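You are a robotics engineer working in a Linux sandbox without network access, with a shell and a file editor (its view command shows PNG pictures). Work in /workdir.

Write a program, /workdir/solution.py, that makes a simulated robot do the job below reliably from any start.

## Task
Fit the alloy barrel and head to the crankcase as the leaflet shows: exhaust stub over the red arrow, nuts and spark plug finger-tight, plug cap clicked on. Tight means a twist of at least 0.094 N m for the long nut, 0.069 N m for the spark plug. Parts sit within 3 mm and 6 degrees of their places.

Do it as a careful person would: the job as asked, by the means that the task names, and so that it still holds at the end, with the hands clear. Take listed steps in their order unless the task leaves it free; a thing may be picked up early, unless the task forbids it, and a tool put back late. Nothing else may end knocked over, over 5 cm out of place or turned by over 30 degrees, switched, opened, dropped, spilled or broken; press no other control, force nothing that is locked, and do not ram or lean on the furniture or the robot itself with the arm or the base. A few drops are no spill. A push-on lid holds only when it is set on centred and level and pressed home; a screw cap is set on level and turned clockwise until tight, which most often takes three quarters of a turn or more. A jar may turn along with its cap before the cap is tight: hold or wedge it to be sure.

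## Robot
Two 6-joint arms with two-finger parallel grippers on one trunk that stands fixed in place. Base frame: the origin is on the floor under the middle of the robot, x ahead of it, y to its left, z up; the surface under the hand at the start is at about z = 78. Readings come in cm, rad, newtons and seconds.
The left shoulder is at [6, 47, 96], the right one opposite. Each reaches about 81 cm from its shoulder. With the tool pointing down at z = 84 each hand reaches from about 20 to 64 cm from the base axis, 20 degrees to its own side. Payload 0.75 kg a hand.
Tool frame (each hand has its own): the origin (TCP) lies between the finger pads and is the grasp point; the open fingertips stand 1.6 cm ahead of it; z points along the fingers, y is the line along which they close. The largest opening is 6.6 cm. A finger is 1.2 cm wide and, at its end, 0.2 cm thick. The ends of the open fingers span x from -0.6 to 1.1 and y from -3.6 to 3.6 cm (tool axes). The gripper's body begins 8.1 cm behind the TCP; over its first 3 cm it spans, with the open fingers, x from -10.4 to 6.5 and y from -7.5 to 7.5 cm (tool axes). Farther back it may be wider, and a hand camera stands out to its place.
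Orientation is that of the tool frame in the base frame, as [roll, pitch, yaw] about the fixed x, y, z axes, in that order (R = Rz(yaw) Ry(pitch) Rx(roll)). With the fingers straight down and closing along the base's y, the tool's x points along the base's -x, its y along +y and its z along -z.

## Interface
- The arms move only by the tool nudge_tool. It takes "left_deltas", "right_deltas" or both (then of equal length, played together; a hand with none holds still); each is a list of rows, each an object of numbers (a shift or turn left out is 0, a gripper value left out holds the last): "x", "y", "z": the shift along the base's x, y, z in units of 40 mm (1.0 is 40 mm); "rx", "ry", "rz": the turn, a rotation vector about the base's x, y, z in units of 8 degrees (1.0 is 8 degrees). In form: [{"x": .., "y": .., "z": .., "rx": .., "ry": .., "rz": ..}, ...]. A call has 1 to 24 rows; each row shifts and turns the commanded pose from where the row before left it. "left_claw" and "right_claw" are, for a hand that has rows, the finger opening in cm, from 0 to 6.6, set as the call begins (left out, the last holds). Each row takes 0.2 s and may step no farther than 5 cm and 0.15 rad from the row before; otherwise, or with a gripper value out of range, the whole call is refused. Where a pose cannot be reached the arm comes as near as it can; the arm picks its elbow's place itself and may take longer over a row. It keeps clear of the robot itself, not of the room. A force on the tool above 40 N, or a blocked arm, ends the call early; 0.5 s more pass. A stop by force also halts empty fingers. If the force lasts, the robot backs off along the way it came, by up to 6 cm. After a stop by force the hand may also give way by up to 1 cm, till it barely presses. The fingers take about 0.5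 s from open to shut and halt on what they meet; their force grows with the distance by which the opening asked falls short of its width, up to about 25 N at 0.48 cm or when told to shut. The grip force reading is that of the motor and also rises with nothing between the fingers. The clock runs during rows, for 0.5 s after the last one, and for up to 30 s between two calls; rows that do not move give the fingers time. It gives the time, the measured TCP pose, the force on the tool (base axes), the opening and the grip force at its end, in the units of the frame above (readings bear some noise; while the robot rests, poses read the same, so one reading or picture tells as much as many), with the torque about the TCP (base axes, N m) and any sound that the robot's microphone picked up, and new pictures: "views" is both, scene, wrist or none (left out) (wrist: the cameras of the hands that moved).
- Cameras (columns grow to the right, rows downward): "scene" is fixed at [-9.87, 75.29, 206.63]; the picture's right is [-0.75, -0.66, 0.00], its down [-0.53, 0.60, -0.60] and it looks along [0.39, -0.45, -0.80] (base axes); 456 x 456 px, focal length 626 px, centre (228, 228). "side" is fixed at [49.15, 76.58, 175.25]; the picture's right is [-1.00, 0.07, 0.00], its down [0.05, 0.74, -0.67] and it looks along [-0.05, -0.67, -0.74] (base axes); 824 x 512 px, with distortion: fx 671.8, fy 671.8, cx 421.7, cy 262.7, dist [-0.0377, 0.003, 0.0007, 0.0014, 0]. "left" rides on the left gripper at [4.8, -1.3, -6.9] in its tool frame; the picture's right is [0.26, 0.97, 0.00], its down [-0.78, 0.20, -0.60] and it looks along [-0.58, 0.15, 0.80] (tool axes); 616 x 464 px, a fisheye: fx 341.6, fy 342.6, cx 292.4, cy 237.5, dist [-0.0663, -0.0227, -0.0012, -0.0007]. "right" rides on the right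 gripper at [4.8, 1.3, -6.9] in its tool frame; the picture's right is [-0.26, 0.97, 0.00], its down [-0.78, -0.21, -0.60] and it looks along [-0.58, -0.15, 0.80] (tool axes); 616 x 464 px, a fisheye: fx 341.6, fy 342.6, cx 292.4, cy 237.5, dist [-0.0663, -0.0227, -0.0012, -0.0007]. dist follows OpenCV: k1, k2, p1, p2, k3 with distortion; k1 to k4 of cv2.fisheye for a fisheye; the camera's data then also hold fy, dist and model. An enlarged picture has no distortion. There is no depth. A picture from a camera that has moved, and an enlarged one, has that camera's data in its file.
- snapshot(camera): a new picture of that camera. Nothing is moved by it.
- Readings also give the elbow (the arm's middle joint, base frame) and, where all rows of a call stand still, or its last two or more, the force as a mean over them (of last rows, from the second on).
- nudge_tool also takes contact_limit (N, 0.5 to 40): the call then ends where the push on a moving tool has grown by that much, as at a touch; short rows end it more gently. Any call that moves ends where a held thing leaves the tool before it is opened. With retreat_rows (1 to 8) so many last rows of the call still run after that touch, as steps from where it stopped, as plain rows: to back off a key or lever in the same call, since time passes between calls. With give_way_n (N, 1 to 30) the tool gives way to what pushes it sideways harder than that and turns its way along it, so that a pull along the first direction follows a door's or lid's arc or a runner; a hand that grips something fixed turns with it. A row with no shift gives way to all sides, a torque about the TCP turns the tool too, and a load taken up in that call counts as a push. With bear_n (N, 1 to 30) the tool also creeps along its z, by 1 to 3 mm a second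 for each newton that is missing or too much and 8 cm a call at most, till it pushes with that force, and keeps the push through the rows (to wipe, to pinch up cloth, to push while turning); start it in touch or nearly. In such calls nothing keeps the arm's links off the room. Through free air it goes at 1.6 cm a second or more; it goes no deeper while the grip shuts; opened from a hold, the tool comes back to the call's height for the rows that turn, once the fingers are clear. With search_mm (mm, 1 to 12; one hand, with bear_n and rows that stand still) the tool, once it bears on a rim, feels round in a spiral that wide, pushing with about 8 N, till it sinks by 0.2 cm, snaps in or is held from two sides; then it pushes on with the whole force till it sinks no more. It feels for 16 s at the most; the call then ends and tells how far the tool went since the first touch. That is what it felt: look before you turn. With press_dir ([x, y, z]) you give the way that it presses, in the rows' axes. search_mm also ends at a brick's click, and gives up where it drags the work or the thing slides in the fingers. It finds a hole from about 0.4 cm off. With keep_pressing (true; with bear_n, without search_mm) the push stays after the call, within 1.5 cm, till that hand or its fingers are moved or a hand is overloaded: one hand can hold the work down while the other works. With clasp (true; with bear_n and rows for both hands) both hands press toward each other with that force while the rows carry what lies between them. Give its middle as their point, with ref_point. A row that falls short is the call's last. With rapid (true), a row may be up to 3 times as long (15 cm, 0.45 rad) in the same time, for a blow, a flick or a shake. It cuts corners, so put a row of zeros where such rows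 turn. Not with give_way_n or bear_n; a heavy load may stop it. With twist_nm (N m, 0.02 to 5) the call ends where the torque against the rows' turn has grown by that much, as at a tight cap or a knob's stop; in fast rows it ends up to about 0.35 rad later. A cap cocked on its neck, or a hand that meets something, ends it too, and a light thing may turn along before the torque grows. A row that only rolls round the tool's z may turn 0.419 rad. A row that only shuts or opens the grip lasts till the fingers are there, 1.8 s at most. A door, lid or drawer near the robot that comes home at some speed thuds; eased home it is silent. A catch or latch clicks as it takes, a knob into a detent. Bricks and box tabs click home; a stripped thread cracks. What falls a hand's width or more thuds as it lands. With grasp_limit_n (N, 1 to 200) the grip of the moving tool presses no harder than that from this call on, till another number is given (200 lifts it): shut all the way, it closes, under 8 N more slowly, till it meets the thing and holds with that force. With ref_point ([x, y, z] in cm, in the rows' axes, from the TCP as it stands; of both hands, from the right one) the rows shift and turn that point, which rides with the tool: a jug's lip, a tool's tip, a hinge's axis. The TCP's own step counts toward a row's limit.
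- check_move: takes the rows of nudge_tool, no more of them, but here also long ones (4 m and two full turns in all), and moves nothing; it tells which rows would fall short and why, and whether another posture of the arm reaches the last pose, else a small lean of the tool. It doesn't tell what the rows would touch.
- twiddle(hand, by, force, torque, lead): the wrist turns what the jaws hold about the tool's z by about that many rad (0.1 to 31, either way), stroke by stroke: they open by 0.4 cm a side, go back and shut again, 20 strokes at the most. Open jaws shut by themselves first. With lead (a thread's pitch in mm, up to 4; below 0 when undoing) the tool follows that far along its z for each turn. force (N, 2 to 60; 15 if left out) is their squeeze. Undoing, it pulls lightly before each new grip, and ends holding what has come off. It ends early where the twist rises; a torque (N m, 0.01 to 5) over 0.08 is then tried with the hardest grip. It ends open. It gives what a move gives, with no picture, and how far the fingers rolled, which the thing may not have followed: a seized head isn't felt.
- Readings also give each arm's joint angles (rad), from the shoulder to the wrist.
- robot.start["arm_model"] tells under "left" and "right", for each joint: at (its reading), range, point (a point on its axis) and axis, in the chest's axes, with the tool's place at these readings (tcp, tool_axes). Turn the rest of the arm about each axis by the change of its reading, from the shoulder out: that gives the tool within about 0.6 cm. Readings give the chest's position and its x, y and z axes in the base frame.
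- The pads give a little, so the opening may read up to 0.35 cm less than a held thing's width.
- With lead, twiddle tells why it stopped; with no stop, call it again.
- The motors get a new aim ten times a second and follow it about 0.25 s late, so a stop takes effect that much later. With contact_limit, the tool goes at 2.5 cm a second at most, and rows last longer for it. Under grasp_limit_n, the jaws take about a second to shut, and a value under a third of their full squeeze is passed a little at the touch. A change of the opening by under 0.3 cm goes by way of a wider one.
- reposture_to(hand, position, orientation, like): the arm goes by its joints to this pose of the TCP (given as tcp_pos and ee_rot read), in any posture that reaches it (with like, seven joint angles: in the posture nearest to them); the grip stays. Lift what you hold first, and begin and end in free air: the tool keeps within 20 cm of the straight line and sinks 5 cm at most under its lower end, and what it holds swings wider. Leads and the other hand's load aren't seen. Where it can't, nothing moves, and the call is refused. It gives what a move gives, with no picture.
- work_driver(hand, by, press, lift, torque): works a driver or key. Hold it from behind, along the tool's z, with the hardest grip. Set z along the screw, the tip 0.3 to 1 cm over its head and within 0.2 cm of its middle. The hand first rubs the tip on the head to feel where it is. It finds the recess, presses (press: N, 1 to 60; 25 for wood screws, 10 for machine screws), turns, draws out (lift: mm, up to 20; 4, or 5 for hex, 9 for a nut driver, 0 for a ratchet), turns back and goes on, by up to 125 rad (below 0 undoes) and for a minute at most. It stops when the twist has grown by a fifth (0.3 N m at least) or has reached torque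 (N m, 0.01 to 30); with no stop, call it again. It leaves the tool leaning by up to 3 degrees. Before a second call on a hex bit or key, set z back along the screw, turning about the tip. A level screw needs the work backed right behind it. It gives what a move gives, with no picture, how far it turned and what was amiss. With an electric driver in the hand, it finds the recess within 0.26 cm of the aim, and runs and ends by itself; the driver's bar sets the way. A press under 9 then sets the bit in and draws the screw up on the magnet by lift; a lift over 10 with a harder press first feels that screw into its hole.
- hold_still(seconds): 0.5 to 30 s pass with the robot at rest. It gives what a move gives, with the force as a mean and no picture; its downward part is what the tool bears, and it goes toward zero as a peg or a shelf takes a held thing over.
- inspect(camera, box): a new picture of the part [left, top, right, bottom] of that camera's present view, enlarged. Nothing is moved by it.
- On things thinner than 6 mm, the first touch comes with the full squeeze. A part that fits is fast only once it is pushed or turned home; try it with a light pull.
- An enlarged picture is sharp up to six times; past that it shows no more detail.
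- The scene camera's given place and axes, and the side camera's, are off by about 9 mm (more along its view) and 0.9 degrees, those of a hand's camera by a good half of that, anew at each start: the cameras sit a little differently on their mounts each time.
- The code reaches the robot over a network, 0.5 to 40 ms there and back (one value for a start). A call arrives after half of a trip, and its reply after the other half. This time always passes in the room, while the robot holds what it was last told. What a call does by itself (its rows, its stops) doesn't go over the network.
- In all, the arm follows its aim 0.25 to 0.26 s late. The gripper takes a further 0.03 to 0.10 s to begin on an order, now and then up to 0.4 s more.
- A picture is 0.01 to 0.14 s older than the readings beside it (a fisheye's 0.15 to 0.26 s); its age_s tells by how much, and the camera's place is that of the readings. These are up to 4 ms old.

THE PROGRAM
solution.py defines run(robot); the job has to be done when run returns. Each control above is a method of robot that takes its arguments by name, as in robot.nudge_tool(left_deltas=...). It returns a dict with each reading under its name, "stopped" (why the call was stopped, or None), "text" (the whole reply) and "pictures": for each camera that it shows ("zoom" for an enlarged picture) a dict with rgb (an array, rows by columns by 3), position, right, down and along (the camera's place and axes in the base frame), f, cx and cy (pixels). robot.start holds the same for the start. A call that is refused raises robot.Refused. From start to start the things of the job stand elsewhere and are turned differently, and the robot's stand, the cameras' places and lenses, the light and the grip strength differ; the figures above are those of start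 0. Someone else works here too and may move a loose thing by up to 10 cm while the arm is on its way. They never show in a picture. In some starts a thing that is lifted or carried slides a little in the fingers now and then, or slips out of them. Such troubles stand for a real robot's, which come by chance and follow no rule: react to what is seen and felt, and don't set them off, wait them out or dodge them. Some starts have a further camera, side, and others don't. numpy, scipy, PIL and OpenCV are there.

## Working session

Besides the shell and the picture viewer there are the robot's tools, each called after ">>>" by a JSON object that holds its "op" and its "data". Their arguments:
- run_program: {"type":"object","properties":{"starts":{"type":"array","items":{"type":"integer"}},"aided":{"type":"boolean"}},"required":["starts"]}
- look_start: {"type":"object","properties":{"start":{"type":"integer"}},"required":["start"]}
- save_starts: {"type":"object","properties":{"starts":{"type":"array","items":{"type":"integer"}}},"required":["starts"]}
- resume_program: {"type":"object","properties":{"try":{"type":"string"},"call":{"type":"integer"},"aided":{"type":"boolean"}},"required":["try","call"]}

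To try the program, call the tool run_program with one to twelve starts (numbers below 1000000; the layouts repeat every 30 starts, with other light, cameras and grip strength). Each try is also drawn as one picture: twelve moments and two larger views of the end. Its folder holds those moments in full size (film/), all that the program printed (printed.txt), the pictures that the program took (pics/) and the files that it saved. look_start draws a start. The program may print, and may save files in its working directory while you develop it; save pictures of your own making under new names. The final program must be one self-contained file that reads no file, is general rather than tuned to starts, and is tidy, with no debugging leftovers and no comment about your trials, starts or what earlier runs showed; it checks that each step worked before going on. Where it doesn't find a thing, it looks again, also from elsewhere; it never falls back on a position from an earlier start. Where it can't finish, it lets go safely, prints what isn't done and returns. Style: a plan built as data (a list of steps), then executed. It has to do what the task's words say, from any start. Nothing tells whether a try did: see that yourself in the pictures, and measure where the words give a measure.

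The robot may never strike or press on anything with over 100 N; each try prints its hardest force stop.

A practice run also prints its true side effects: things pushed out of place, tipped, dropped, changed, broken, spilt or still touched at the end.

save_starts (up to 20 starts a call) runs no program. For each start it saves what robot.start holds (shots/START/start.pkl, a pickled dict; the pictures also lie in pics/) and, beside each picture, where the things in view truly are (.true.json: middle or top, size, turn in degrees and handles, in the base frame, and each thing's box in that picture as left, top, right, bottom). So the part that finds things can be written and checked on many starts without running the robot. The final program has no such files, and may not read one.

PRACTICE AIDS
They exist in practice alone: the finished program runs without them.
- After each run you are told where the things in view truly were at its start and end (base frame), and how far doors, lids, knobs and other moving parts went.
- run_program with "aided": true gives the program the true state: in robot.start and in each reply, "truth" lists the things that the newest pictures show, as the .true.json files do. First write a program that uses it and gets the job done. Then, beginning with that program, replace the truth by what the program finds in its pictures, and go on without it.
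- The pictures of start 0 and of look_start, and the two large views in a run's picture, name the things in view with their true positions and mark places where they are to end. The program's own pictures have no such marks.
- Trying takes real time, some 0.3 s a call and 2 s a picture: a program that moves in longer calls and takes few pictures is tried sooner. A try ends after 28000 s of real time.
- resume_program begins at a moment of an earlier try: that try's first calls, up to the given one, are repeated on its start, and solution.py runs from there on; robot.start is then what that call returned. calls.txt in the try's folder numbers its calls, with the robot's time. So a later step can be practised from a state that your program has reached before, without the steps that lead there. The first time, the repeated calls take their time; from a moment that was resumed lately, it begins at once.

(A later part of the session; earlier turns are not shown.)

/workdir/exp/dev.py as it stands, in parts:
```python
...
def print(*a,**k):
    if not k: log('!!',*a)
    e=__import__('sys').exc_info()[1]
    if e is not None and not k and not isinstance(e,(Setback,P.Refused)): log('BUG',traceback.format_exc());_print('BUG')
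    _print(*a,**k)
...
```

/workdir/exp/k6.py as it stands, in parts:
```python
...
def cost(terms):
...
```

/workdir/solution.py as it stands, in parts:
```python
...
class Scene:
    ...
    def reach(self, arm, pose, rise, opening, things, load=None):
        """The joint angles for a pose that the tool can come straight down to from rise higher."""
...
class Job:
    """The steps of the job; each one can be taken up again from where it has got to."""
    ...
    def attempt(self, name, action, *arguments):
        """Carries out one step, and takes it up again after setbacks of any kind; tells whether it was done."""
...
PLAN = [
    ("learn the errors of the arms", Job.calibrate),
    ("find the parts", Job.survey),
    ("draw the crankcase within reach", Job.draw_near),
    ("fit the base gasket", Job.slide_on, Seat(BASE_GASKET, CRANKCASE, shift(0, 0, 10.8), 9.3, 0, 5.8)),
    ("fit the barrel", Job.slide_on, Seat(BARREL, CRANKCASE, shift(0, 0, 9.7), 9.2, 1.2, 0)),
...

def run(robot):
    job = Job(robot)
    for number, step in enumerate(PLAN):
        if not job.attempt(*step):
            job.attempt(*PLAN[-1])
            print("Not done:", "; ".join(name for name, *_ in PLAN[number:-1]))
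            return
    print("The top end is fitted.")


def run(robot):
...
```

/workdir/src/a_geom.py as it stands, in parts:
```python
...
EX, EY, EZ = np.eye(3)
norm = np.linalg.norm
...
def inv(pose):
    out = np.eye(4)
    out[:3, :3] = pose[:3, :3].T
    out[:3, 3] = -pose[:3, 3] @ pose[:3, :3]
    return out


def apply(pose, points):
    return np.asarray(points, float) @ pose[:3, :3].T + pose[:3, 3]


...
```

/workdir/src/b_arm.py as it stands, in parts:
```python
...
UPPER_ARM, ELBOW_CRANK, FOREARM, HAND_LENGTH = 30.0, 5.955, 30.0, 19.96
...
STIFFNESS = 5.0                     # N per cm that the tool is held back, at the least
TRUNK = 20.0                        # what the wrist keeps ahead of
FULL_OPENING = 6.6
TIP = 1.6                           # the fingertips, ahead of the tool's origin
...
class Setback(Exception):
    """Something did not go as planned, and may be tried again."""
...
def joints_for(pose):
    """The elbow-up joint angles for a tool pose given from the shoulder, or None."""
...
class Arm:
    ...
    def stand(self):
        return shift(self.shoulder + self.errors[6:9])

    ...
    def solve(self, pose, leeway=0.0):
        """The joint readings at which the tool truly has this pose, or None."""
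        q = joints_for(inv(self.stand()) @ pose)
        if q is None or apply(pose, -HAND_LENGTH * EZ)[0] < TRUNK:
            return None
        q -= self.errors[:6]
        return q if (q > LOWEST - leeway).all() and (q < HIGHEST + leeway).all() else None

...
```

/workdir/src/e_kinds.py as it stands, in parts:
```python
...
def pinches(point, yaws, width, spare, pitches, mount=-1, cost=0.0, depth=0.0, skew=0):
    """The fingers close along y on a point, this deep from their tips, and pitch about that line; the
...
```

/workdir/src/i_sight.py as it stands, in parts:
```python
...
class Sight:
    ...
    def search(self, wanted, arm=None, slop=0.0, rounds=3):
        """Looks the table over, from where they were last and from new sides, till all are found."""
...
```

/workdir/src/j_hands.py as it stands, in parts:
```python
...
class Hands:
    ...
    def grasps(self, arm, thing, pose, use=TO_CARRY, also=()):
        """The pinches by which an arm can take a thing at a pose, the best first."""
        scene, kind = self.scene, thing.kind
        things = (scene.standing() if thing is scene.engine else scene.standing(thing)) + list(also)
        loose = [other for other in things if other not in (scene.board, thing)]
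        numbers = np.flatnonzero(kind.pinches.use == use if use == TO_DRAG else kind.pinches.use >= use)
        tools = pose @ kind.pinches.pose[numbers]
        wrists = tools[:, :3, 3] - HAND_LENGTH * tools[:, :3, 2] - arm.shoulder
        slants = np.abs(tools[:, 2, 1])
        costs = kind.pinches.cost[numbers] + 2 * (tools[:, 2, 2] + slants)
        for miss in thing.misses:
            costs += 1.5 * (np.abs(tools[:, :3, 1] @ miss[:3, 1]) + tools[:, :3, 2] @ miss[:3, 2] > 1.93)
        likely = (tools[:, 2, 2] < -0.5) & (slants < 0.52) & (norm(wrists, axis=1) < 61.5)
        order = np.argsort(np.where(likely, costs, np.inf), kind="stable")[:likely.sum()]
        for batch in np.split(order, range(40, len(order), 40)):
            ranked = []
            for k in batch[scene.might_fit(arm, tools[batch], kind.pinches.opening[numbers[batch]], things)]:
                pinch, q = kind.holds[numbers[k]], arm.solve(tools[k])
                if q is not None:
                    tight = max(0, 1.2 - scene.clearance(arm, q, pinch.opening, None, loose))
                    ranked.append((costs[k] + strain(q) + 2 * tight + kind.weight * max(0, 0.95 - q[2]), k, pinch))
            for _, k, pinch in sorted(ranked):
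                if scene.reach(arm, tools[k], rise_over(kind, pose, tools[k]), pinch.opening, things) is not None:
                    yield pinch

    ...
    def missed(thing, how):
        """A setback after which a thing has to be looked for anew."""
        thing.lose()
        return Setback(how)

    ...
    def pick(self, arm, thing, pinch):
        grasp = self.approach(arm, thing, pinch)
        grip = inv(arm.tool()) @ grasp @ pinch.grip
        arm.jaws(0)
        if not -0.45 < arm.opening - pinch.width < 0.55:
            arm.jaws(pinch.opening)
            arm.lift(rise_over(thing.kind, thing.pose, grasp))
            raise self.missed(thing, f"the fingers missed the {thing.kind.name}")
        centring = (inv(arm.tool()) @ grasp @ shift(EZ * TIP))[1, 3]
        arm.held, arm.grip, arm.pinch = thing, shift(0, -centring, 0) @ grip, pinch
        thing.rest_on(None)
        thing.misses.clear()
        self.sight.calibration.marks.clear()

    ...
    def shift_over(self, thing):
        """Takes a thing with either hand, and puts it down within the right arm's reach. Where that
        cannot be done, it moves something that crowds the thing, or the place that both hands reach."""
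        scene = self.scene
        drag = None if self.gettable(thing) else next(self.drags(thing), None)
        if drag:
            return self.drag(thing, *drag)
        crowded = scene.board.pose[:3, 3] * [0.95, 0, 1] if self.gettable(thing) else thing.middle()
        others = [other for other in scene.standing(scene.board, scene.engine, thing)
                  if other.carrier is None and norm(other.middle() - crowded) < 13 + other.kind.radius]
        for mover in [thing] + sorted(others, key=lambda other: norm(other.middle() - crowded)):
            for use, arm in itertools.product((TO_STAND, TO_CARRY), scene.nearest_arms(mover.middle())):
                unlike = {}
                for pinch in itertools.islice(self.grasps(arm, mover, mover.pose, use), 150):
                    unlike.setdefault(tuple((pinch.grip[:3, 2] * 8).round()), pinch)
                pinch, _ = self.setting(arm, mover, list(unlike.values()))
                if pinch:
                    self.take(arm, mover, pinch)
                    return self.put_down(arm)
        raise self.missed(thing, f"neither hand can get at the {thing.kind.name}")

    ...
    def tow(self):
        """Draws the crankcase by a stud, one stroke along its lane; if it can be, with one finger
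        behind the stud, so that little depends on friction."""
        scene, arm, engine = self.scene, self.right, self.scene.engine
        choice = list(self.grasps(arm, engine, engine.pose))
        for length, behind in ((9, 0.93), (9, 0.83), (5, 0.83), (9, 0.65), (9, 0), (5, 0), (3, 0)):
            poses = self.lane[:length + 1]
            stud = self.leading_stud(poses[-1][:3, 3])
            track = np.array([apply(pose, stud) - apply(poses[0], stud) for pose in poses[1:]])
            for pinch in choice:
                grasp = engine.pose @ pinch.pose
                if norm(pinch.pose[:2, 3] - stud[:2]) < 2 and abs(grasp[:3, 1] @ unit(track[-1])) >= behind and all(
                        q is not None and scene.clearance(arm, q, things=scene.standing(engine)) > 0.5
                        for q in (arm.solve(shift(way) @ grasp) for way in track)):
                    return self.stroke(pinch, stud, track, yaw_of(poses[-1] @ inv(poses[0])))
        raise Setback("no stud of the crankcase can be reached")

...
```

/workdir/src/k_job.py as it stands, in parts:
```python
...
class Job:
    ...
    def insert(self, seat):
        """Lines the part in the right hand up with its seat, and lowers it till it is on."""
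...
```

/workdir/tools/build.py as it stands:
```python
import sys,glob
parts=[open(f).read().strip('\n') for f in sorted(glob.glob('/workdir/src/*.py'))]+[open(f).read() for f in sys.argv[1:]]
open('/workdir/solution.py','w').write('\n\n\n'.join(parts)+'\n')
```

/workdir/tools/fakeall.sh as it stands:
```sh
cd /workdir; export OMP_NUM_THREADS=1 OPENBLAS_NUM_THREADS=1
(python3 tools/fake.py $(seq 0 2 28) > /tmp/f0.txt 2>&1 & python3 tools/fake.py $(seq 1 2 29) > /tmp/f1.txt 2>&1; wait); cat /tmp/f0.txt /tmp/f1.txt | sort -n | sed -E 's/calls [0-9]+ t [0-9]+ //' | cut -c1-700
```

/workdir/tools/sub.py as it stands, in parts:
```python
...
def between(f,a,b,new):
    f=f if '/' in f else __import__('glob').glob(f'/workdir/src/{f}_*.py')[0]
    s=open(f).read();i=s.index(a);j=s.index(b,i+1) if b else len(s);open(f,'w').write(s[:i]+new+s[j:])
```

```bash
cd /workdir; cat > /tmp/b.py <<'E'
import glob,re
for kind in ('spark plug',):
  for f in sorted(glob.glob('runs/04[5-9]*/log.txt')+glob.glob('runs/050*/log.txt')):
    L=open(f).read().split('\n')
    for i,l in enumerate(L):
        m=re.search(r'RELEASE '+kind+r' \[\s*(\S+)\s+(\S+)\s+(\S+)\s*\] y\S+ t(\S+) w (\S+) F (.*)',l)
        if m and float(m[3])<90:
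            lean=next((re.search(r'PICK (\w).* lean (\d+)',x) for x in L[i::-1] if 'PICK' in x))
            g=next(x for x in L[i::-1] if 'grip' in x)
            s=next(x for x in L[i::-1] if 'sink' in x)
            print(f[5:17],lean[1],lean[2],m[1],m[2],m[3],'t',m[4],'truet',re.findall(r' t(\d+) z',g),m[6],s.split('sink')[1].split('F')[0],'->',re.findall(r' t(\d+) z',L[i+1]), re.findall(r' d (\[.*?\])',L[i+1]))
E
python3 /tmp/b.py
```

```text
045_start420 l 15 43.08 -5.51 82.32 t 0.8 truet ['1'] [-1.2  1.5  5.9]  left 0.11 moved [ 0.22  0.02 -1.15] [-0.4 -0.4 -0.1]  -> ['0'] ['[ 0.1  -0.04 -0.04]']
045_start422 l 7 38.31 -4.89 82.2 t 0.5 truet ['1'] [-4.3  7.3  1.6]  left 0.01 moved [-0.1   0.05 -0.84] [ 0.2  0.1 -0.1]  -> ['0'] ['[-0.11  0.2  -0.19]']
045_start424 l 15 43.24 -2.89 82.22 t 0.3 truet ['0'] [-7.9 11.  -0.5]  left 0.02 moved [ 0.06  0.   -0.94] [ 0.1 -0.   0. ]  -> ['0'] ['[ 0.14 -0.12 -0.16]']
045_start426 l 7 40.81 -3.48 82.15 t 0.3 truet ['0'] [-0.4  0.4  1.1]  left -0.05 moved [ 0.07  0.05 -1.26] [-0.1  0.   0.1]  -> ['0'] ['[ 0.16 -0.09 -0.34]']
045_start428 l 15 38.07 -4.93 82.13 t 0.1 truet ['4'] [ 5.2 -9.7 -4.1]  left -0.08 moved [-0.05 -0.01 -0.94] [-0.2 -0.1 -0. ]  -> ['0'] ['[-0.05  0.09 -0.22]']
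045_start429 l 7 42.01 -2.16 82.11 t 0.3 truet ['1'] [-8.   9.2  2.8]  left -0.1 moved [-0.   -0.09 -1.26] [ 0.1 -0.1 -0.1]  -> ['0'] ['[ 0.17 -0.27 -0.18]']
045_start431 l 7 37.53 -5.67 82.23 t 0.3 truet ['1'] [-5.4 10.4  0.4]  left 0.03 moved [ 0.05 -0.02 -0.8 ] [-0.1 -0.1 -0.1]  -> ['0'] ['[ 0.14  0.15 -0.12]']
045_start436 r 22 55.56 -34.68 81.03 t 0.2 truet ['1'] [-9.  -1.   5.3]  left 0.04 moved [ 0.04 -0.03 -1.33] [0.  0.1 0. ]  -> ['0'] ['[ 0.17 -0.03 -0.13]']
045_start446 l 15 43.26 -3.46 82.64 t 0.6 truet ['1'] [ 5.2 -6.9  8.5]  left 0.46 moved [ 0.19 -0.12 -0.63] [-0.7 -0.3  0.1]  -> ['90'] ['[-0.97  0.46  0.01]']
045_start446 l 45 43.07 -5.49 82.43 t 0.7 truet ['0'] [0.1 1.6 2.3]  left 0.23 moved [ 0.02 -0.18 -1.21] [-0.6 -0.2 -0.1]  -> ['0'] ['[-0.01 -0.15  0.07]']
045_start447 l 15 43.65 -2.7 82.26 t 0.4 truet ['1'] [-8.1  8.9  2.5]  left 0.05 moved [ 0.15 -0.07 -1.26] [-0.5  0.  -0.4]  -> ['0'] ['[ 0.14 -0.14 -0.13]']
045_start448 l 15 41.6 -5.15 82.2 t 0.3 truet ['1'] [ 4.1 -4.6  7.6]  left 0.01 moved [ 0.1   0.01 -1.08] [-0.2 -0.1  0. ]  -> ['0'] ['[ 0.02  0.03 -0.12]']
045_start449 l 7 37.55 -5.71 82.19 t 0.2 truet ['0'] [-6.9 12.   3.1]  left 0.0 moved [ 0.   -0.01 -1.43] [-0.  -0.  -0.1]  -> ['0'] ['[-0.   -0.04 -0.16]']
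046_start455 l 7 38.47 -5.03 82.18 t 0.3 truet ['0'] [-3.7  7.8  1.5]  left -0.01 moved [-0.17 -0.03 -1.23] [ 0.2 -0.1 -0.1]  -> ['0'] ['[-0.04  0.2  -0.13]']
046_start457 l 7 36.84 -5.13 82.15 t 0.3 truet ['0'] [-4.9  6.6  1.3]  left -0.03 moved [-0.01 -0.04 -1.45] [-0.   0.1  0. ]  -> ['0'] ['[ 0.04 -0.23 -0.11]']
046_start464 l 15 38.86 -6.6 82.23 t 0.2 truet ['0'] [-0.2  0.8  2.2]  left 0.03 moved [ 0.04  0.07 -1.47] [ 0.1 -0.   0.4]  -> ['0'] ['[ 0.02 -0.06 -0.15]']
046_start465 l 22 42.53 -5.93 82.22 t 0.1 truet ['1'] [-3.4  2.8  4. ]  left 0.03 moved [ 0.02 -0.02 -1.2 ] [ 0.1 -0.   0. ]  -> ['0'] ['[-0.03 -0.08 -0.09]']
046_start467 l 15 38.43 -6.73 82.19 t 0.3 truet ['1'] [-6.5 11.4  0.9]  left -0.0 moved [ 0.    0.06 -0.95] [0.3 0.  0.2]  -> ['0'] ['[-0.05 -0.08 -0.1 ]']
046_start468 l 15 37.68 -5.81 82.24 t 1.1 truet ['1'] [ 4.1 -5.6  7.7]  left 0.05 moved [-0.02 -0.25 -1.35] [-0.7 -0.1  0.4]  -> ['0'] ['[ 0.1  -0.   -0.11]']
046_start472 l 15 37.65 -5.89 82.29 t 0.2 truet ['1'] [-4.2  8.1  3.7]  left 0.1 moved [-0.05 -0.09 -1.01] [-0.1 -0.1  0.1]  -> ['0'] ['[ 0.23 -0.03 -0.05]']
046_start473 l 7 42.72 -1.88 82.39 t 0.5 truet ['3'] [-8.8 10.3  0.7]  left 0.16 moved [ 0.11 -0.1  -0.88] [-0.3 -0.2  0. ]  -> ['0'] ['[-0.06  0.04  0.07]']
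046_start474 l 7 37.18 -5.32 82.18 t 0.2 truet ['1'] [ 2.1 -5.1  5.3]  left -0.03 moved [-0.07 -0.03 -1.54] [ 0.1 -0.  -0. ]  -> ['95'] ['[-1.15 -0.    0.01]']
046_start474 r 1 37.42 -37.21 79.85 t 90.4 truet ['86'] [0.4 0.7 2.4]  left -0.02 moved [ 0.03  0.05 -1.38] [-0.1  0.2  0.1]  -> ['95'] ['[-0.03  0.27  0.04]']
046_start474 r 45 37.36 -37.19 82.38 t 0.5 truet ['3'] [-0.5 -0.8  7.6]  left 0.15 moved [ 0.02 -0.05 -1.2 ] [ 0.1 -0.1 -0.2]  -> ['0'] ['[ 0.29 -0.12  0.08]']
047_start451 l 15 42.97 -5.19 82.23 t 0.3 truet ['0'] [-1.5  2.3  2.1]  left 0.02 moved [-0.01  0.03 -1.28] [0.1 0.1 0.2]  -> ['0'] ['[ 0.02 -0.03 -0.1 ]']
047_start460 l 15 43.45 -2.99 82.04 t 0.3 truet ['1'] [-4.4  6.1  0.4]  left -0.16 moved [-0.1   0.07 -1.54] [ 0.3 -0.   0.1]  -> ['0'] ['[ 0.    0.04 -0.31]']
047_start469 l 15 41.57 -6.13 82.19 t 0.6 truet ['0'] [-3.8  4.8  3.9]  left -0.03 moved [-0.01  0.05 -1.41] [-0.3  0.   0.2]  -> ['0'] ['[-0.   -0.09 -0.14]']
047_start475 r 15 52.57 -20.48 82.25 t 0.9 truet ['1'] [ 1.2 -0.3  5.3]  left 0.07 moved [ 0.12  0.03 -1.48] [-0.  -0.3  0.2]  -> ['0'] ['[ 0.23  0.21 -0.1 ]']
047_start483 l 8 43.05 -0.9 82.49 t 0.6 truet ['1'] [ 7.5 -8.8  0.2]  left 0.22 moved [ 0.   -0.02 -1.21] [-0.1  0.   0. ]  -> ['0'] ['[0.07 0.07 0.04]']
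047_start483 r 8 53.06 -29.88 81.15 t 0.8 truet ['1'] [-4.1 -1.9  5.9]  left 0.14 moved [ 0.11  0.02 -1.2 ] [ 0.1 -0.3 -0. ]  -> ['0'] ['[0.16 0.12 0.05]']
047_start492 l 15 42.98 -5.08 82.37 t 0.3 truet ['0'] [-5.2  7.1  1.2]  left 0.15 moved [ 0.14 -0.06 -0.71] [-0.5 -0.2 -0.1]  -> ['0'] ['[ 0.07  0.11 -0.01]']
047_start493 l 8 42.95 -1.15 82.3 t 0.6 truet ['2'] [ 7.5 -9.4  3. ]  left 0.09 moved [ 0.1  -0.1  -0.85] [-0.5 -0.4  0. ]  -> ['0'] ['[-0.12 -0.06 -0.04]']
047_start500 r 22 56.56 -35.36 81.03 t 0.3 truet ['1'] [-2.8 -1.5  1.3]  left 0.02 moved [-0.09 -0.04 -1.26] [-0.2  0.3  0. ]  -> ['0'] ['[-0.08 -0.1  -0.14]']
047_start500 r 5 56.53 -36.32 78.64 t 95.6 truet ['93'] [-1.7  0.3  3. ]  left 0.01 moved [ 0.04 -0.07 -1.38] [ 0.2 -0.2  0.1]  -> ['95'] ['[ 0.09  0.14 -0.02]']
047_start500 r 50 56.42 -36.39 80.96 t 0.1 truet ['0'] [-6.8  0.7  3.6]  left -0.04 moved [-0.08 -0.   -1.34] [0.1 0.1 0. ]  -> ['0'] ['[-0.03  0.04 -0.14]']
047_start501 l 7 42.07 -1.21 82.3 t 0.1 truet ['1'] [ 2.5 -4.4  6.9]  left 0.11 moved [ 0.01 -0.11 -0.93] [-0.2 -0.4 -0. ]  -> ['0'] ['[ 0.19 -0.05  0.  ]']
047_start502 l 15 37.7 -6.16 82.31 t 0.3 truet ['1'] [-3.   4.7  5.6]  left 0.1 moved [ 0.15 -0.2  -0.99] [-0.3 -0.1  0.1]  -> ['0'] ['[ 0.08 -0.28 -0.05]']
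047_start504 l 15 38.29 -6.08 82.2 t 0.4 truet ['0'] [-3.6  5.2  1.1]  left 0.0 moved [-0.01  0.12 -1.36] [ 0.1  0.1 -0. ]  -> ['0'] ['[ 0.07 -0.04 -0.14]']
050_start476 l 15 43.31 -5.35 82.7 t 0.9 truet ['1'] [ 4.8 -6.5  6.6]  left 0.48 moved [ 0.1  -0.13 -0.89] [-0.7 -0.2 -0.1]  -> ['0'] ['[ 0.2  -0.23  0.14]']
050_start481 l 7 40.47 -4.17 82.19 t 0.2 truet ['1'] [-5.6  7.6  3.7]  left 0.0 moved [ 0.08 -0.06 -1.02] [-0.3 -0.1  0.1]  -> ['0'] ['[ 0.14 -0.05 -0.09]']
050_start482 l 7 38.39 -5.23 82.27 t 0.1 truet ['0'] [ 0.8 -0.7  7.2]  left 0.07 moved [ 0.01 -0.01 -1.25] [0.1 0.1 0.1]  -> ['0'] ['[ 0.   -0.12 -0.07]']
050_start484 l 15 42.82 -4.8 82.15 t 0.4 truet ['1'] [ 5.1 -7.1  8. ]  left -0.04 moved [ 0.08 -0.03 -1.26] [-0.6 -0.5  0.3]  -> ['0'] ['[ 0.04 -0.08 -0.18]']
050_start485 l 8 38.61 -3.41 82.22 t 0.6 truet ['1'] [ 0.1 -0.2  4.9]  left 0.03 moved [ 0.01  0.   -1.36] [-0.  -0.  -0.1]  -> [] []
050_start486 l 15 40.56 -6.27 82.15 t 0.4 truet ['0'] [-4.5  7.1  0.8]  left -0.04 moved [-0.13  0.06 -1.18] [0.3 0.2 0.2]  -> ['0'] ['[-0.12  0.11 -0.23]']
050_start490 l 15 43.37 -3.03 82.07 t 0.4 truet ['1'] [ 1.1 -2.   1.7]  left -0.13 moved [-0.01  0.02 -1.42] [0. 0. 0.]  -> ['0'] ['[-0.04 -0.11 -0.31]']
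050_start494 l 15 38.78 -6.64 82.14 t 0.2 truet ['0'] [-6.8 10.6  1. ]  left -0.07 moved [-0.08  0.03 -1.36] [0.1 0.3 0.2]  -> ['0'] ['[-0.02 -0.04 -0.17]']
050_start498 l 7 37.75 -5.85 82.36 t 1.0 truet ['0'] [ 3.1 -5.3  8.9]  left 0.15 moved [ 0.14 -0.17 -1.22] [-0.6 -0.2 -0. ]  -> ['0'] ['[ 0.07 -0.07 -0.01]']
050_start503 l 15 42.55 -4.16 82.39 t 0.4 truet ['0'] [-0.1  0.2  3.8]  left 0.18 moved [-0.06 -0.11 -0.9 ] [-0.4 -0.4  0.1]  -> ['0'] ['[ 0.21 -0.11 -0.  ]']
050_start506 l 15 43.3 -5.1 82.49 t 0.7 truet ['0'] [ 5.2 -8.   7.4]  left 0.29 moved [ 0.09 -0.03 -0.85] [-0.5 -0.5 -0.1]  -> ['0'] ['[0.08 0.09 0.11]']
050_start534 l 15 37.5 -6.36 82.17 t 1.1 truet ['1'] [-3.1  5.8  4. ]  left -0.03 moved [ 0.05 -0.13 -1.57] [-0.6 -0.2  0.1]  -> ['90'] ['[-0.98  1.22 -0.  ]']
```

```bash
cd /workdir; export OMP_NUM_THREADS=1 OPENBLAS_NUM_THREADS=1; cat > /tmp/e.py <<'E'
import sys;sys.path.insert(0,'tools');from sub import *
sub('b',"TRUNK = 20.0                        # what the wrist keeps ahead of\n","TRUNK = np.array([17, 22, 83])      # its front, its sides and the top of its ledge\nHEEL = np.array([-8.2, 0, -13])     # the block on the back of the hand\n")
sub('b',"""        q = joints_for(inv(self.stand()) @ pose)
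        if q is None or apply(pose, -HAND_LENGTH * EZ)[0] < TRUNK:
            return None
""","""        q = joints_for(inv(self.stand()) @ pose)
        wrist, heel = apply(pose, [-HAND_LENGTH * EZ, HEEL]) + 15 * leeway * EX
        if q is None or wrist[0] < TRUNK[0] + 3 or norm(np.maximum(np.abs(heel) - TRUNK, 0)) < 6.5:
            return None
""")
sub('j',"""        for miss in thing.misses:
            costs += 1.5 * (np.abs(tools[:, :3, 1] @ miss[:3, 1]) + tools[:, :3, 2] @ miss[:3, 2] > 1.93)
        likely = (tools[:, 2, 2] < -0.5) & (slants < 0.52) & (norm(wrists, axis=1) < 61.5)
""","""        failures = sum(np.abs(tools[:, :3, 1] @ miss[:3, 1]) + tools[:, :3, 2] @ miss[:3, 2] > 1.93
                       for miss in thing.misses)
        costs = kind.pinches.cost[numbers] + 2 * (tools[:, 2, 2] + slants) + 1.5 * failures
        likely = (tools[:, 2, 2] < -0.5) & (slants < 0.52) & (norm(wrists, axis=1) < 61.5) & (failures < 3)
""")
sub('j',"        costs = kind.pinches.cost[numbers] + 2 * (tools[:, 2, 2] + slants)\n","")
sub('j',"""        raise self.missed(thing, f"neither hand can get at""","""        thing.misses.clear()
        raise self.missed(thing, f"neither hand can get at""")
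sub('j',"""        raise Setback("no stud of the crankcase can be reached")""","""        engine.misses.clear()
        raise Setback("no stud of the crankcase can be reached")""")
E
python3 /tmp/e.py; grep -n "def apply" -A4 src/a_geom.py; time bash tools/fakeall.sh | cut -c1-150
```

```text
58:def apply(pose, points):
59-    return np.asarray(points, float) @ pose[:3, :3].T + pose[:3, 3]
60-
61-
62-def pose_of(six):
0 ok cpu 15 (21, ['L:gasket(60,6)L30>(47,-6)^'])
1 ok cpu 17 (23, ['L:gasket(41,16)L0>(42,-1)^', 'L:gasket(55,16)L0>(42,-1)^'])
2 ok cpu 18 (21, ['L:gasket(50,11)L0>(37,-6)^'])
3 ok cpu 17 (23, ['L:gasket(41,22)L0>(42,4)^', 'L:gasket(55,21)L0>(42,4)^'])
4 ok cpu 16 (23, ['L:gasket(41,22)L0>(42,-1)^', 'L:gasket(55,21)L0>(42,-1)^'])
5 ok cpu 18 (19, ['R:gasket(50,6)L30>(37,-11)^'])
6 ok cpu 48 (22, ['L:gasket(40,20)L0>(41,3)^', 'L:gasket(54,20)L0>(41,3)^'])
7 ok cpu 16 (19, ['L:gasket(50,11)L0>(37,-6)^'])
8 ok cpu 19 (24, ['L:gasket(41,22)L0>(42,-1)^', 'L:gasket(55,21)L0>(42,-1)^'])
9 ok cpu 20 (23, ['L:gasket(41,22)L0>(42,-1)^', 'L:gasket(55,21)L0>(42,-1)^'])
10 ok cpu 15 (20, ['R:gasket(55,6)L40>(42,-11)^'])
11 ok cpu 16 (19, ['L:gasket(50,9)L0>(37,-3)^'])
12 ok cpu 15 (19, ['R:gasket(55,6)L40>(42,-11)^'])
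13 ok cpu 17 (23, ['L:gasket(41,22)L0>(42,4)^', 'L:gasket(55,21)L0>(42,4)^'])
14 ok cpu 18 (22, ['L:gasket(41,16)L0>(48,-0)FLAT', 'L:gasket(55,16)L10>(47,-3)FLAT'])
15 ok cpu 15 (23, ['L:gasket(60,6)L30>(47,-6)^'])
16 ok cpu 17 (22, ['L:gasket(41,19)L0>(42,6)^', 'L:gasket(55,18)L0>(42,6)^'])
17 ok cpu 17 (20, ['L:gasket(50,11)L0>(37,-6)^'])
18 ok cpu 18 (19, ['L:gasket(50,11)L0>(37,-6)^'])
19 ok cpu 16 (22, ['L:gasket(41,16)L0>(42,-1)^', 'L:gasket(55,16)L0>(42,-1)^'])
20 ok cpu 18 (22, ['L:gasket(41,16)L0>(42,-1)^', 'L:gasket(55,16)L0>(42,-1)^'])
21 ok cpu 20 (24, ['L:gasket(41,22)L0>(42,-1)^', 'L:gasket(55,21)L0>(42,-1)^'])
22 ok cpu 14 (17, ['R:gasket(50,6)L30>(37,-11)^'])
23 ok cpu 20 (25, ['L:gasket(41,22)L10>(48,-2)FLAT', 'L:gasket(55,21)L10>(48,-1)FLAT'])
24 ok cpu 16 (18, [])
25 ok cpu 15 (21, ['L:gasket(60,6)L30>(46,6)^'])
26 ok cpu 15 (22, ['L:gasket(41,20)L0>(42,3)^', 'L:gasket(54,20)L0>(42,3)^'])
27 ok cpu 14 (23, ['L:gasket(46,16)L0>(47,4)^', 'L:gasket(60,16)L10>(47,-1)^'])
28 ok cpu 19 (21, ['R:gasket(55,1)L30>(42,-21)^'])
29 ok cpu 15 (19, ['L:gasket(50,11)L0>(37,-1)^'])
real	4m42.652s
user	8m45.182s
sys	0m6.844s
```

```bash
cd /workdir; cat src/i_sight.py
```

```text
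# ---------------------------------------------------------------- looking

SWEEP = 17.0            # radius of the patch of table that one picture searches
LIKELY = np.array([50.0, 0, BOARD_TOP])     # the middle of where the arms can work


class Sight:
    """Finds things with the hands' cameras, and measures where they are."""

    def __init__(self, scene):
        self.scene = scene
        self.calibration = Calibration(scene.arms)
        self.woods = {}                                 # arm -> the board's tint in its camera
        self.postures = {arm: [arm.q] for arm in scene.arms}    # those calibrated so far

    def screens(self, eye, point, radius, *but):
        """The shapes and poses of what may stand between an eye and a ball round a point."""
        placed = [(thing.kind, thing.pose) for thing in self.scene.standing(self.scene.board, *but)]
        placed += [(arm.held.kind, arm.tool() @ arm.grip) for arm in self.scene.arms
                   if arm.held and arm.held not in but]
        sight = np.linspace(eye, point, 25)
        screens = [(kind.shape, pose) for kind, pose in placed
                   if norm(sight - apply(pose, kind.middle), axis=1).min() < kind.size + radius]
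        if self.scene.board.pose is not None:
            screens.append((WORKPLACE.shape, shift(0, 0, -0.3) @ self.scene.board.pose))
        return screens

    def viewpoints(self, arm, point, near, far, count=12, roll=1.0):
        """Some free postures from which an arm's camera looks down on a point, past the fingers."""
        gaze, found = unit([-0.34, 0.12 * arm.outward, 0.94]), []
        for *angles, distance in self.scene.chance.uniform([-0.4, -roll, -0.5, near],
                                                           [1.2, roll, 0.5, far], (2500, 4)):
            pose = arm.leaning(point, *angles)
            if pose[2, :3] @ gaze < -0.66:
                q = arm.solve(pose @ shift(-arm.eye()[:3, 3] - gaze * distance))
                if (q is not None and abs(q[3]) < 1.2 and q[4] > 0.5 and arm.tool(q)[2, 3] > BOARD_TOP + 11
                        and self.scene.clearance(arm, q) > 3):
                    found.append(q)
                    if len(found) == count:
                        break
        return found

    def in_view(self, arm, q, points, *but):
        """Which of the points a posture would show in one picture."""
        tool, middle = arm.tool(q), points.mean(axis=0)
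        eye = (tool @ arm.eye())[:3, 3]
        shown = norm(np.cross(points - middle, unit(middle - eye)), axis=1) < SWEEP
        for shape, pose in self.screens(eye, middle, SWEEP, *but) + [(fingers(arm.opening), tool)]:
            shown &= ~shape.hides(apply(inv(pose), points), apply(inv(pose), eye), grow=0.2)
        return shown

    def face(self, arm, points, near, far, *but):
        """Takes a camera to where it sees most of these points; tells which they are."""
        postures = self.viewpoints(arm, points.mean(axis=0), near, far)
        if not postures:
            return np.zeros(len(points), bool)
        self.scene.go(arm, max(postures, key=lambda q: self.in_view(arm, q, points, *but).mean()
                               - 0.04 * norm(q - arm.q)))
        return self.in_view(arm, arm.q, points, *but)

    # -- finding

    def ground(self):
        """Points all over where things may be."""
        if self.scene.board.pose is None:
            return level_grid((30, -45), (72, 45), 3, BOARD_TOP).reshape(-1, 3)
        points = level_grid((-17, -69), (23, 47), 3, 0.3).reshape(-1, 3)
        return apply(self.scene.board.pose, points[WORKPLACE.shape.gap(points + EZ * 2) > 0.4])

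    def search(self, wanted, arm=None, slop=0.0, rounds=3):
        """Looks the table over, from where they were last and from new sides, till all are found."""
        for round_number in range(rounds):
            for thing in [thing for thing in wanted if thing.last is not None and self.scene.surveyed]:
                if thing.kind in PARTS and thing.kind.radius > 2:
                    self.look_closely([thing], thing.kind, np.r_[thing.last[:2], BOARD_TOP] + thing.kind.middle)
                if round_number and thing.pose is None and self.scene.engine.pose is not None:
                    self.search_engine(thing)
            unseen = self.ground()
            for _ in range(16):
                missing = [thing for thing in wanted if thing.pose is None]
                if not missing or len(unseen) == 0:
                    break
                focus = LIKELY - 40 * EY if missing[0].last is None else missing[0].last
                patches = norm(unseen - unseen[:, None], axis=2) < SWEEP - 2
                patch = np.flatnonzero(patches[np.argmax(patches @ np.exp(-norm(unseen - focus, axis=1) / 30))])
                looker = arm or self.scene.nearest_arms(unseen[patch].mean(axis=0))[0]
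                shown = self.face(looker, unseen[patch], 34, 46)
                view = looker.look(unseen[patch].mean(axis=0), SWEEP + 2) if shown.any() else None
                if view:
                    self.identify(looker, view, missing, slop, round_number > 0)
                unseen = np.delete(unseen, patch[shown] if shown.mean() > 0.2 else patch, axis=0)

    def search_engine(self, thing):
        """Looks whether a thing has fallen on top of the engine."""
        arm, engine = self.scene.arms[0], self.scene.engine
        top = apply(engine.pose, at_height(ring(5, 8), STUD_TOP))
        view = arm.look(top, 7) if self.face(arm, top, 26, 36, engine).any() else None
        if view and thing.kind.radius < 2:
            self.identify(arm, view, [thing], 0.0, True, top[0, 2] - 1.5)
        elif view:
            self.examine(arm, [thing], thing.kind, top.mean(axis=0) + thing.kind.middle, 0.0, True, True)

    def find(self, wanted, arm=None, slop=0.0):
        self.search(wanted, arm, slop)
        for thing in wanted:
            if thing.pose is None:
                raise Setback(f"the {thing.kind.name} is nowhere to be seen")

    def unexplained(self, arm, view, kind):
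        """The pixels of a kind's colour that lie over the free part of the table and on no known thing like it."""
        wood, board, colour = self.woods[arm], self.scene.board.pose, kind.colour
        mask = coloured(view, wood, colour)
        known = view.screens + [(thing.kind.shape, thing.pose) for thing in self.scene.standing(self.scene.board)
                                if colour in ("metal", thing.kind.colour)]
        solids = [apply(pose, solid) for shape, pose in known for solid in shape.solids]
        if board is not None:
            solids += [apply(board, solid) for solid in FIXTURES.solids if solid[:, 2].max() > 2]
            mask &= covered(view, [apply(board, at_height(rectangle(21.5, 60, centre=(2.5, -11)), 0))])
            if colour == "metal":
                mask &= (covered(view, [apply(board, at_height(rectangle(*BOARD_HALF - 0.7), 0))])
                         | (tints(view)[..., 2] > wood[2] - (0.25 if kind.radius < 2 else 0.42)))
        return mask & (cv2.dilate(covered(view, solids).astype(np.uint8), np.ones((13, 13))) == 0)

    def identify(self, arm, view, missing, slop, thorough, level=BOARD_TOP):
        """Looks at each patch of a picture that might be a missing thing, and goes nearer when in doubt."""
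        doubtful = []
        for kind in sorted({thing.kind for thing in missing}, key=lambda kind: -kind.size):
            for point in blobs(view, self.unexplained(arm, view, kind), kind, level)[:6]:
                fit = self.examine(arm, missing, kind, point, slop, thorough, False)
                if fit and merit(fit) > (0.3 if thorough else 0.45):
                    point = apply(fit.pose, kind.middle * (1 if kind is BARREL else min(1, 2 / kind.height)))
                    doubtful.append((-merit(fit), kind, point))
        for _, kind, point in sorted(doubtful, key=lambda entry: entry[0]):
            self.look_closely(missing, kind, point, arm if slop else None, slop)

    def look_closely(self, missing, kind, point, arm=None, slop=0.0):
        """Takes a camera near a point, and looks there for a missing thing of a kind."""
        if self.unaccounted(missing, kind, point + EZ, point):
            arm = arm or self.scene.nearest_arms(point)[0]
            self.face(arm, point + at_height(ring(kind.radius, 8), 0.3), 22 + kind.size, 36 + kind.size)
            self.examine(arm, missing, kind, point, slop, True, True)

    def unaccounted(self, missing, kind, eye, point):
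        """A missing thing of a kind, unless a known one lies on the line of sight to a point."""
        known = [other.middle() for other in self.scene.standing() if other.kind is kind]
        if any(norm(np.cross(point - middle, unit(point - eye))) < 1.2 for middle in known):
            return None
        return next((thing for thing in missing if thing.kind is kind and thing.pose is None), None)

    def examine(self, arm, missing, kind, point, slop, thorough, near):
        """Notes a missing thing's pose if an enlarged picture of a point shows it; else gives the best fit."""
        thing = self.unaccounted(missing, kind, (arm.tool() @ arm.eye())[:3, 3], point)
        view = thing and arm.look(point + EZ * 6 * (kind is CRANKCASE), 1.2 * kind.size + 1)
        if view is None:
            return None
        fit, leans = self.best_fit(view, thing, point, slop, thorough)
        rival = {BARREL: HEAD, HEAD: BARREL}.get(kind)
        if rival and merit(self.best_fit(view, Thing(rival), point, slop, False)[0]) > merit(fit):
            return None
        if not self.convinces(arm, view, kind, fit) or leans and not near:
            return fit
        thing.pose = fit.pose if slop else self.scene.settled(kind, fit.pose)
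        return None

    def best_fit(self, view, thing, point, slop, thorough):
        """The best fit of a thing near a point, however it rests; tells also whether it leans."""
        kind, levels = thing.kind, self.scene.levels(thing.kind, point)
        screens = self.screens(view.pose[:3, 3], point, kind.size, thing)
        fit = recognise(view, kind, point, levels, slop, screens)
        if merit(fit) < 0.85 and (thorough or not slop and abs(self.scene.inside_board(point)) < kind.size + 1):
            leaning = recognise(view, kind, point, levels, slop, screens, leaning=True)
            if worth(leaning) > worth(fit) + 0.12:
                return leaning, True
        return fit, False

    def convinces(self, arm, view, kind, fit):
        """Whether most of a fitted thing is in view, lies on edges, has its colour and has room there."""
        whole = len(kind.shape.outline(apply(inv(fit.pose), view.pose[:3, 3]))[0])
        patch = covered(view, [apply(fit.pose, solid) for solid in kind.shape.solids])
        sunk = self.scene.board.pose is not None and kind.radius < 2 and WORKPLACE.shape.gap(
            self.scene.on_board(apply(fit.pose, [kind.middle])))[0] < 0.25
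        return (merit(fit) > kind.fair and fit.count > 0.5 * whole and not sunk
                and coloured(view, self.woods[arm], kind.colour)[patch].mean() > (0.4 if kind.radius < 2 else 0.15))

    def find_arrow(self, arm):
        """Turns the crankcase's pose, which looks alike after half a turn, so that -y is the arrow's side."""
        engine = self.scene.engine
        for side in (-1, 1) * 3:
            patch = apply(engine.pose, at_height(ring(0.3, 8, (0, 5.35 * side)), PLATE_TOP + 0.25))
            view = arm.look(patch, 3) if self.face(arm, patch, 28, 42).all() else None
            for colour, arrow_side in (("red", side), ("blue", -side)) if view else ():
                if from_above(view, coloured(view, self.woods[arm], colour), patch[None]).mean() > 0.7:
                    engine.pose = engine.pose @ turn(EZ * np.pi * (arrow_side > 0))
                    return
        raise Setback("the red arrow is not to be seen")

    def find_stub(self, barrel):
        """Turns the barrel's pose to the one of its four sides that has the stub, or alone may have it."""
        sides = [turn(EZ * quarters * np.pi / 2) for quarters in range(4)]
        for attempt in range(10):
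            arm = self.scene.nearest_arms(barrel.middle())[attempt // 4 % 2]
            side = barrel.pose @ sides[attempt % len(sides)] @ shift(-0.4 * EY)
            self.face(arm, apply(side, STUB.edges[:, :3]), 26, 40)
            view, fit = self.refit(arm, barrel, [barrel.pose], doubt(barrel.pose, 0.3, 1), 1.0)
            if fit:
                screens = self.screens(view.pose[:3, 3], barrel.middle(), BARREL.size, barrel)
                signs = [stub_sign(view, fit.pose @ side, screens) for side in sides]
                sides = [side for side, sign in zip(sides, signs) if sign == max(signs)]
            if len(sides) == 1:
                barrel.pose = barrel.pose @ sides[0]
                return
        barrel.lose()
        raise Setback("the exhaust stub is not to be seen")

    # -- measuring

    def refit(self, arm, thing, poses, prior, reach, riders=None, **manner):
        """Takes a picture of where a thing should be; gives it, and the fit if that is good. The
        crankcase is fitted with these riders, or else with all that is on it."""
        if riders is None:
            riders = self.scene.mounted() if thing is self.scene.engine else []
        kind = self.scene.assembly(thing, riders) if riders else thing.kind
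        view = arm.look(apply(poses[0], kind.skin), reach + 0.3)
        if view is None:
            return None, None
        screens = self.screens(view.pose[:3, 3], apply(poses[0], kind.middle), kind.size, thing, *riders)
        fit = refit(view, kind, poses, prior, reach, screens, **manner)
        return view, fit if merit(fit) > kind.fair - 0.08 and fit.count > 35 else None

    def relocate(self, arm, thing, poses, settled, reach):
        """Finds a standing thing anew near one of some poses; tells whether it could."""
        kind = thing.kind
        view, fit = self.refit(arm, thing, poses, resting_doubt(kind, poses[0], 0.1, settled), reach,
                               leaning=not settled)
        if view and kind not in (CRANKCASE, BARREL) and thing.carrier is None and not (fit and merit(fit) > 0.78):
            other, _ = self.best_fit(view, thing, thing.middle(), 0.0, True)
            if self.convinces(arm, view, kind, other) and not (fit and worth(fit) > worth(other) - 0.1):
                fit = other
        if fit:
            thing.pose = self.scene.settled(kind, fit.pose)
        return fit is not None

    def measure(self, arm, thing, reach=1.0):
        """Tells whether a thing is still about in its place, and notes where exactly."""
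        pose = thing.pose
        twists = [0, 10, -10, 25, -25] if thing.kind.period or tilt_of(pose) > 0.3 else [0]
        return self.relocate(arm, thing, [spun(pose, twist * DEG, thing.middle()) for twist in twists],
                             self.scene.settled(thing.kind, pose) is not pose, reach)

    def follow_engine(self, arm):
        """Looks from farther off where the engine stands now."""
        engine = self.scene.engine
        for reach in (1.0, 5.0, 11.0, 11.0):
            self.face(arm, apply(engine.pose, CRANKCASE.skin), 30 + reach, 40 + reach, engine, *self.scene.mounted())
            if self.measure(arm, engine, reach):
                return
        if self.scene.mounted():
            raise Setback("the engine is not to be seen")
        engine.lose()

    def measure_grip(self, arm):
        """Finds how a thing sits in the fingers; tells whether it could."""
        pinch = shift(0.2, 0, TIP - 0.2)
        slips = itertools.product((0, 10, -10, 22, -22, 38, -38), (0, 13, -13, 28, -28))
        poses = [arm.tool() @ pinch @ turn(EY * pitch * DEG) @ inv(pinch) @ arm.grip @ turn(EZ * twist * DEG)
                 for pitch, twist in sorted(slips, key=lambda slip: norm(slip, 1))[:23]]
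        prior = doubt(LYING @ arm.grip, 0.4, 5, 8, 0.15, apply(inv(arm.grip), pinch[:3, 3]))
        _, fit = self.refit(arm, arm.held, poses, prior, 0.8, level=False)
        if fit:
            arm.grip = inv(arm.tool()) @ fit.pose
        return fit is not None

    # -- calibrating

    def sight_fingers(self, arm):
        """Learns how the camera sits on the hand from how it sees the fingers."""
        for opening in (2.0, 6.0):
            arm.jaws(opening)
            view, shape, fits = arm.look(apply(arm.tool(), [0.4, 0, 1]), 4.5), fingers(arm.opening), []
            view.pose, view.screens = arm.eye(), []
            for depth in (-1, -0.5, 0, 0.5, 1):
                pose, _ = slide_onto(view, shape, shift(depth * view.pose[:3, 2]), 1.6, 0.06)
                fit = fit_shape([view], shape, pose, doubt(pose, 0.5, 0.6), 0.2)
                fits.append(fit_shape([view], shape, fit.pose, doubt(pose, 0.5, 0.6), 0.06))
            if max(map(merit, fits)) < 0.68:
                return False
            self.calibration.note(arm, view, max(fits, key=merit))
            self.calibration.solve()
        return True

    def sight_mark(self, arm, thing):
        """Learns from how a thing looks from a posture unlike the earlier ones; tells whether it was seen."""
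        done, calibration = self.postures[arm], self.calibration
        postures = self.viewpoints(arm, apply(thing.pose, 0.6 * thing.kind.middle), 26, 45, 40, roll=2.9)
        if not postures:
            return False
        self.scene.go(arm, max(postures, key=lambda q: norm((q - done) * [3, 3, 3, 1.5, 1.5, 1], axis=1).min()))
        reach = 5.0 if len(done) < 5 or not calibration.has_seen(arm, thing) else 1.5
        poses = [thing.pose @ pose_of(self.scene.chance.normal(0, [0.4] * 3 + [2 * DEG] * 3) * min(k, 1))
                 for k in range(6)]
        view, fit = self.refit(arm, thing, poses, doubt(thing.pose, 2, 5), reach, level=False)
        if fit and merit(fit) > thing.kind.fair and fit.count > 80:
            done.append(arm.q)
            calibration.note(arm, view, fit, thing)
            calibration.solve()
        return fit is not None

    def overview(self, arm):
        """A wide picture of an arm's half of the table."""
        middle = LIKELY + [-3, 13 * arm.outward - 4, 0]
        self.face(arm, middle + at_height(ring(12, 12), 0), 44, 52)
        view = arm.look(middle, 32)
        if view is None:
            raise Setback("the table is out of view")
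        self.woods[arm] = wood_tint(view)
        return view

    def calibrate(self):
        """Learns the errors of both arms' readings, and finds the board."""
        scene = self.scene
        gaskets = [thing for thing in scene.parts if thing.kind in GASKETS]
        right, left = scene.arms
        for arm, marks, shared in ((left, gaskets, []), (right, [scene.engine], gaskets[:1])):
            arm.jaws(FULL_OPENING)
            self.identify(arm, self.overview(arm), [mark for mark in marks if mark.pose is None], 3.0, False)
            self.find(marks, arm, slop=3.0)
            fingers_seen = self.sight_fingers(arm)
            for number in range(24):
                count = len(self.postures[arm])
                if count > 10 and fingers_seen:
                    break
                choice = marks + shared * (count > 5)
                mark = choice[number % len(choice)]
                if not self.sight_mark(arm, mark) and not self.sight_mark(arm, mark) and mark in marks:
                    mark.lose()
                    self.calibration.marks.pop(mark, None)
                    self.find([mark], arm, slop=3.0)
                fingers_seen = fingers_seen or self.sight_fingers(arm)
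            else:
                raise Setback(f"the {arm.side} arm's errors could not be learnt")
        self.find_board()

    def find_board(self):
        """Finds the board; if it has slid since it was last found, so have the parts on it."""
        scene, before = self.scene, self.scene.board.pose
        views = [self.overview(arm) for arm in scene.arms]
        pose = board_in(views, [self.woods[arm] for arm in scene.arms])
        if pose is None or before is not None and apart(before, pose)[0] > 8:
            raise Setback("the parts board is not to be seen")
        if before is not None and max(np.divide(apart(before, pose), (0.6, 0.02))) > 1:
            for part in scene.standing(scene.board, scene.engine):
                if scene.inside_board(part.middle()) > 0:
                    part.pose = pose @ inv(before) @ part.pose
        scene.board.pose = pose
```

```bash
cd /workdir; python3 tools/build.py; python3 tools/lint.py | cut -c1-300; head -40 solution.py; grep -n "truth\|open(\|pickle\|import " solution.py; cp -r src keep/src_053; cp solution.py keep/solution_053.py
```

```text
unknown attrs ['Refused', 'equations', 'inspect', 'nudge_tool', 'reduceat', 'reposture_to', 'setter', 'start', 'suppress']
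long lines []
import collections
import contextlib
import functools
import itertools
import math

import cv2
import numpy as np
from scipy.sparse.csgraph import dijkstra
from scipy.spatial import ConvexHull, cKDTree
from scipy.spatial.transform import Rotation

cv2.setNumThreads(1)

# ---------------------------------------------------------------- geometry (cm, rad)

DEG = np.pi / 180
EX, EY, EZ = np.eye(3)
norm = np.linalg.norm


def unit(v):
    v = np.asarray(v, float)
    return v / np.maximum(norm(v, axis=-1, keepdims=True), 1e-12)


def wrap(angle, period=2 * np.pi):
    return (angle + period / 2) % period - period / 2


def shift(x, y=None, z=None):
    pose = np.eye(4)
    pose[:3, 3] = x if y is None else (x, y, z)
    return pose


def turn(vector):
    pose = np.eye(4)
    pose[:3, :3] = cv2.Rodrigues(np.asarray(vector, float))[0]
    return pose
1:import collections
2:import contextlib
3:import functools
4:import itertools
5:import math
7:import cv2
8:import numpy as np
9:from scipy.sparse.csgraph import dijkstra
10:from scipy.spatial import ConvexHull, cKDTree
11:from scipy.spatial.transform import Rotation
```

```bash
cd /workdir; cat > /tmp/e.py <<'E'
import sys;sys.path.insert(0,'tools');from sub import *
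sub('a',"import collections\n",'''"""Fits the top end of a small engine: gaskets, barrel, head, nuts, spark plug and plug cap.

Things are found by fitting their outlines to the hand cameras' pictures, which also show the errors of
the arms' readings. The right hand assembles, and the left passes it what is out of its reach. The
steps are listed in PLAN, at the end of the file.
"""
import collections
''')
between('k',"def run(robot):",None,'''def run(robot):
    """Works through the plan; its last step is taken even if an earlier one has failed."""
    job, undone = Job(robot), list(PLAN)
    while undone and job.attempt(*undone[0]):
        undone.pop(0)
    if len(undone) > 1 and job.attempt(*undone[-1]):
        undone.pop()
    print("Not done: " + "; ".join(name for name, *_ in undone) if undone else "The top end is fitted.")
''')
E
python3 /tmp/e.py; python3 tools/build.py; python3 tools/lint.py | cut -c1-300; tail -32 solution.py; rm -rf keep/src_053; cp -r src keep/src_053; cp solution.py keep/solution_053.py; df -h /workdir | tail -1
```

```text
unknown attrs ['Refused', 'equations', 'inspect', 'nudge_tool', 'reduceat', 'reposture_to', 'setter', 'start', 'suppress']
long lines []
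        self.confirm(seat)


FLAT = np.pi / 3
NUT_SEATS = [Seat(NUT, CRANKCASE, shift(*stud, 19.0), 1.1, 0, 0.5) for stud in STUDS[[0, 2, 1, 3]]]
PLUG_SEAT = Seat(PLUG, HEAD, shift(0, 0, 0.6), 1.2, 0, 0.3)
PLAN = [
    ("learn the errors of the arms", Job.calibrate),
    ("find the parts", Job.survey),
    ("draw the crankcase within reach", Job.draw_near),
    ("fit the base gasket", Job.slide_on, Seat(BASE_GASKET, CRANKCASE, shift(0, 0, 10.8), 9.3, 0, 5.8)),
    ("fit the barrel", Job.slide_on, Seat(BARREL, CRANKCASE, shift(0, 0, 9.7), 9.2, 1.2, 0)),
    ("fit the head gasket", Job.slide_on, Seat(HEAD_GASKET, CRANKCASE, shift(0, 0, 17.7), 2.4, 0, 0.8)),
    ("fit the head", Job.slide_on, Seat(HEAD, CRANKCASE, shift(0, 0, 17.8), 2.3, 0, 0)),
    *[("run a long nut down", Job.screw_on, seat, Twirl(2.3, 1.4, 0.1, 5 * FLAT, 7)) for seat in NUT_SEATS],
    *[("tighten a long nut", Job.tighten, seat, Twirl(2.3, 1.4, twist, 2 * FLAT, 5))
      for twist in (0.1, 0.2) for seat in NUT_SEATS],
    ("screw the spark plug in", Job.screw_on, PLUG_SEAT, Twirl(3.5, 1.0, 0.1, 5 * FLAT, 7)),
    ("tighten the spark plug", Job.tighten, PLUG_SEAT, Twirl(2.2, 1.6, 0.18, 2 * FLAT, 5)),
    ("click the plug cap on", Job.click_on, Seat(CAP, PLUG, shift(0, 0, 3.2), 3.2, 0, 0)),
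    ("take the hands clear", Job.stand_back),
]


def run(robot):
    """Works through the plan; its last step is taken even if an earlier one has failed."""
    job, undone = Job(robot), list(PLAN)
    while undone and job.attempt(*undone[0]):
        undone.pop(0)
    if len(undone) > 1 and job.attempt(*undone[-1]):
        undone.pop()
    print("Not done: " + "; ".join(name for name, *_ in undone) if undone else "The top end is fitted.")
/dev/vda        252G   14G   68G  17% /
```

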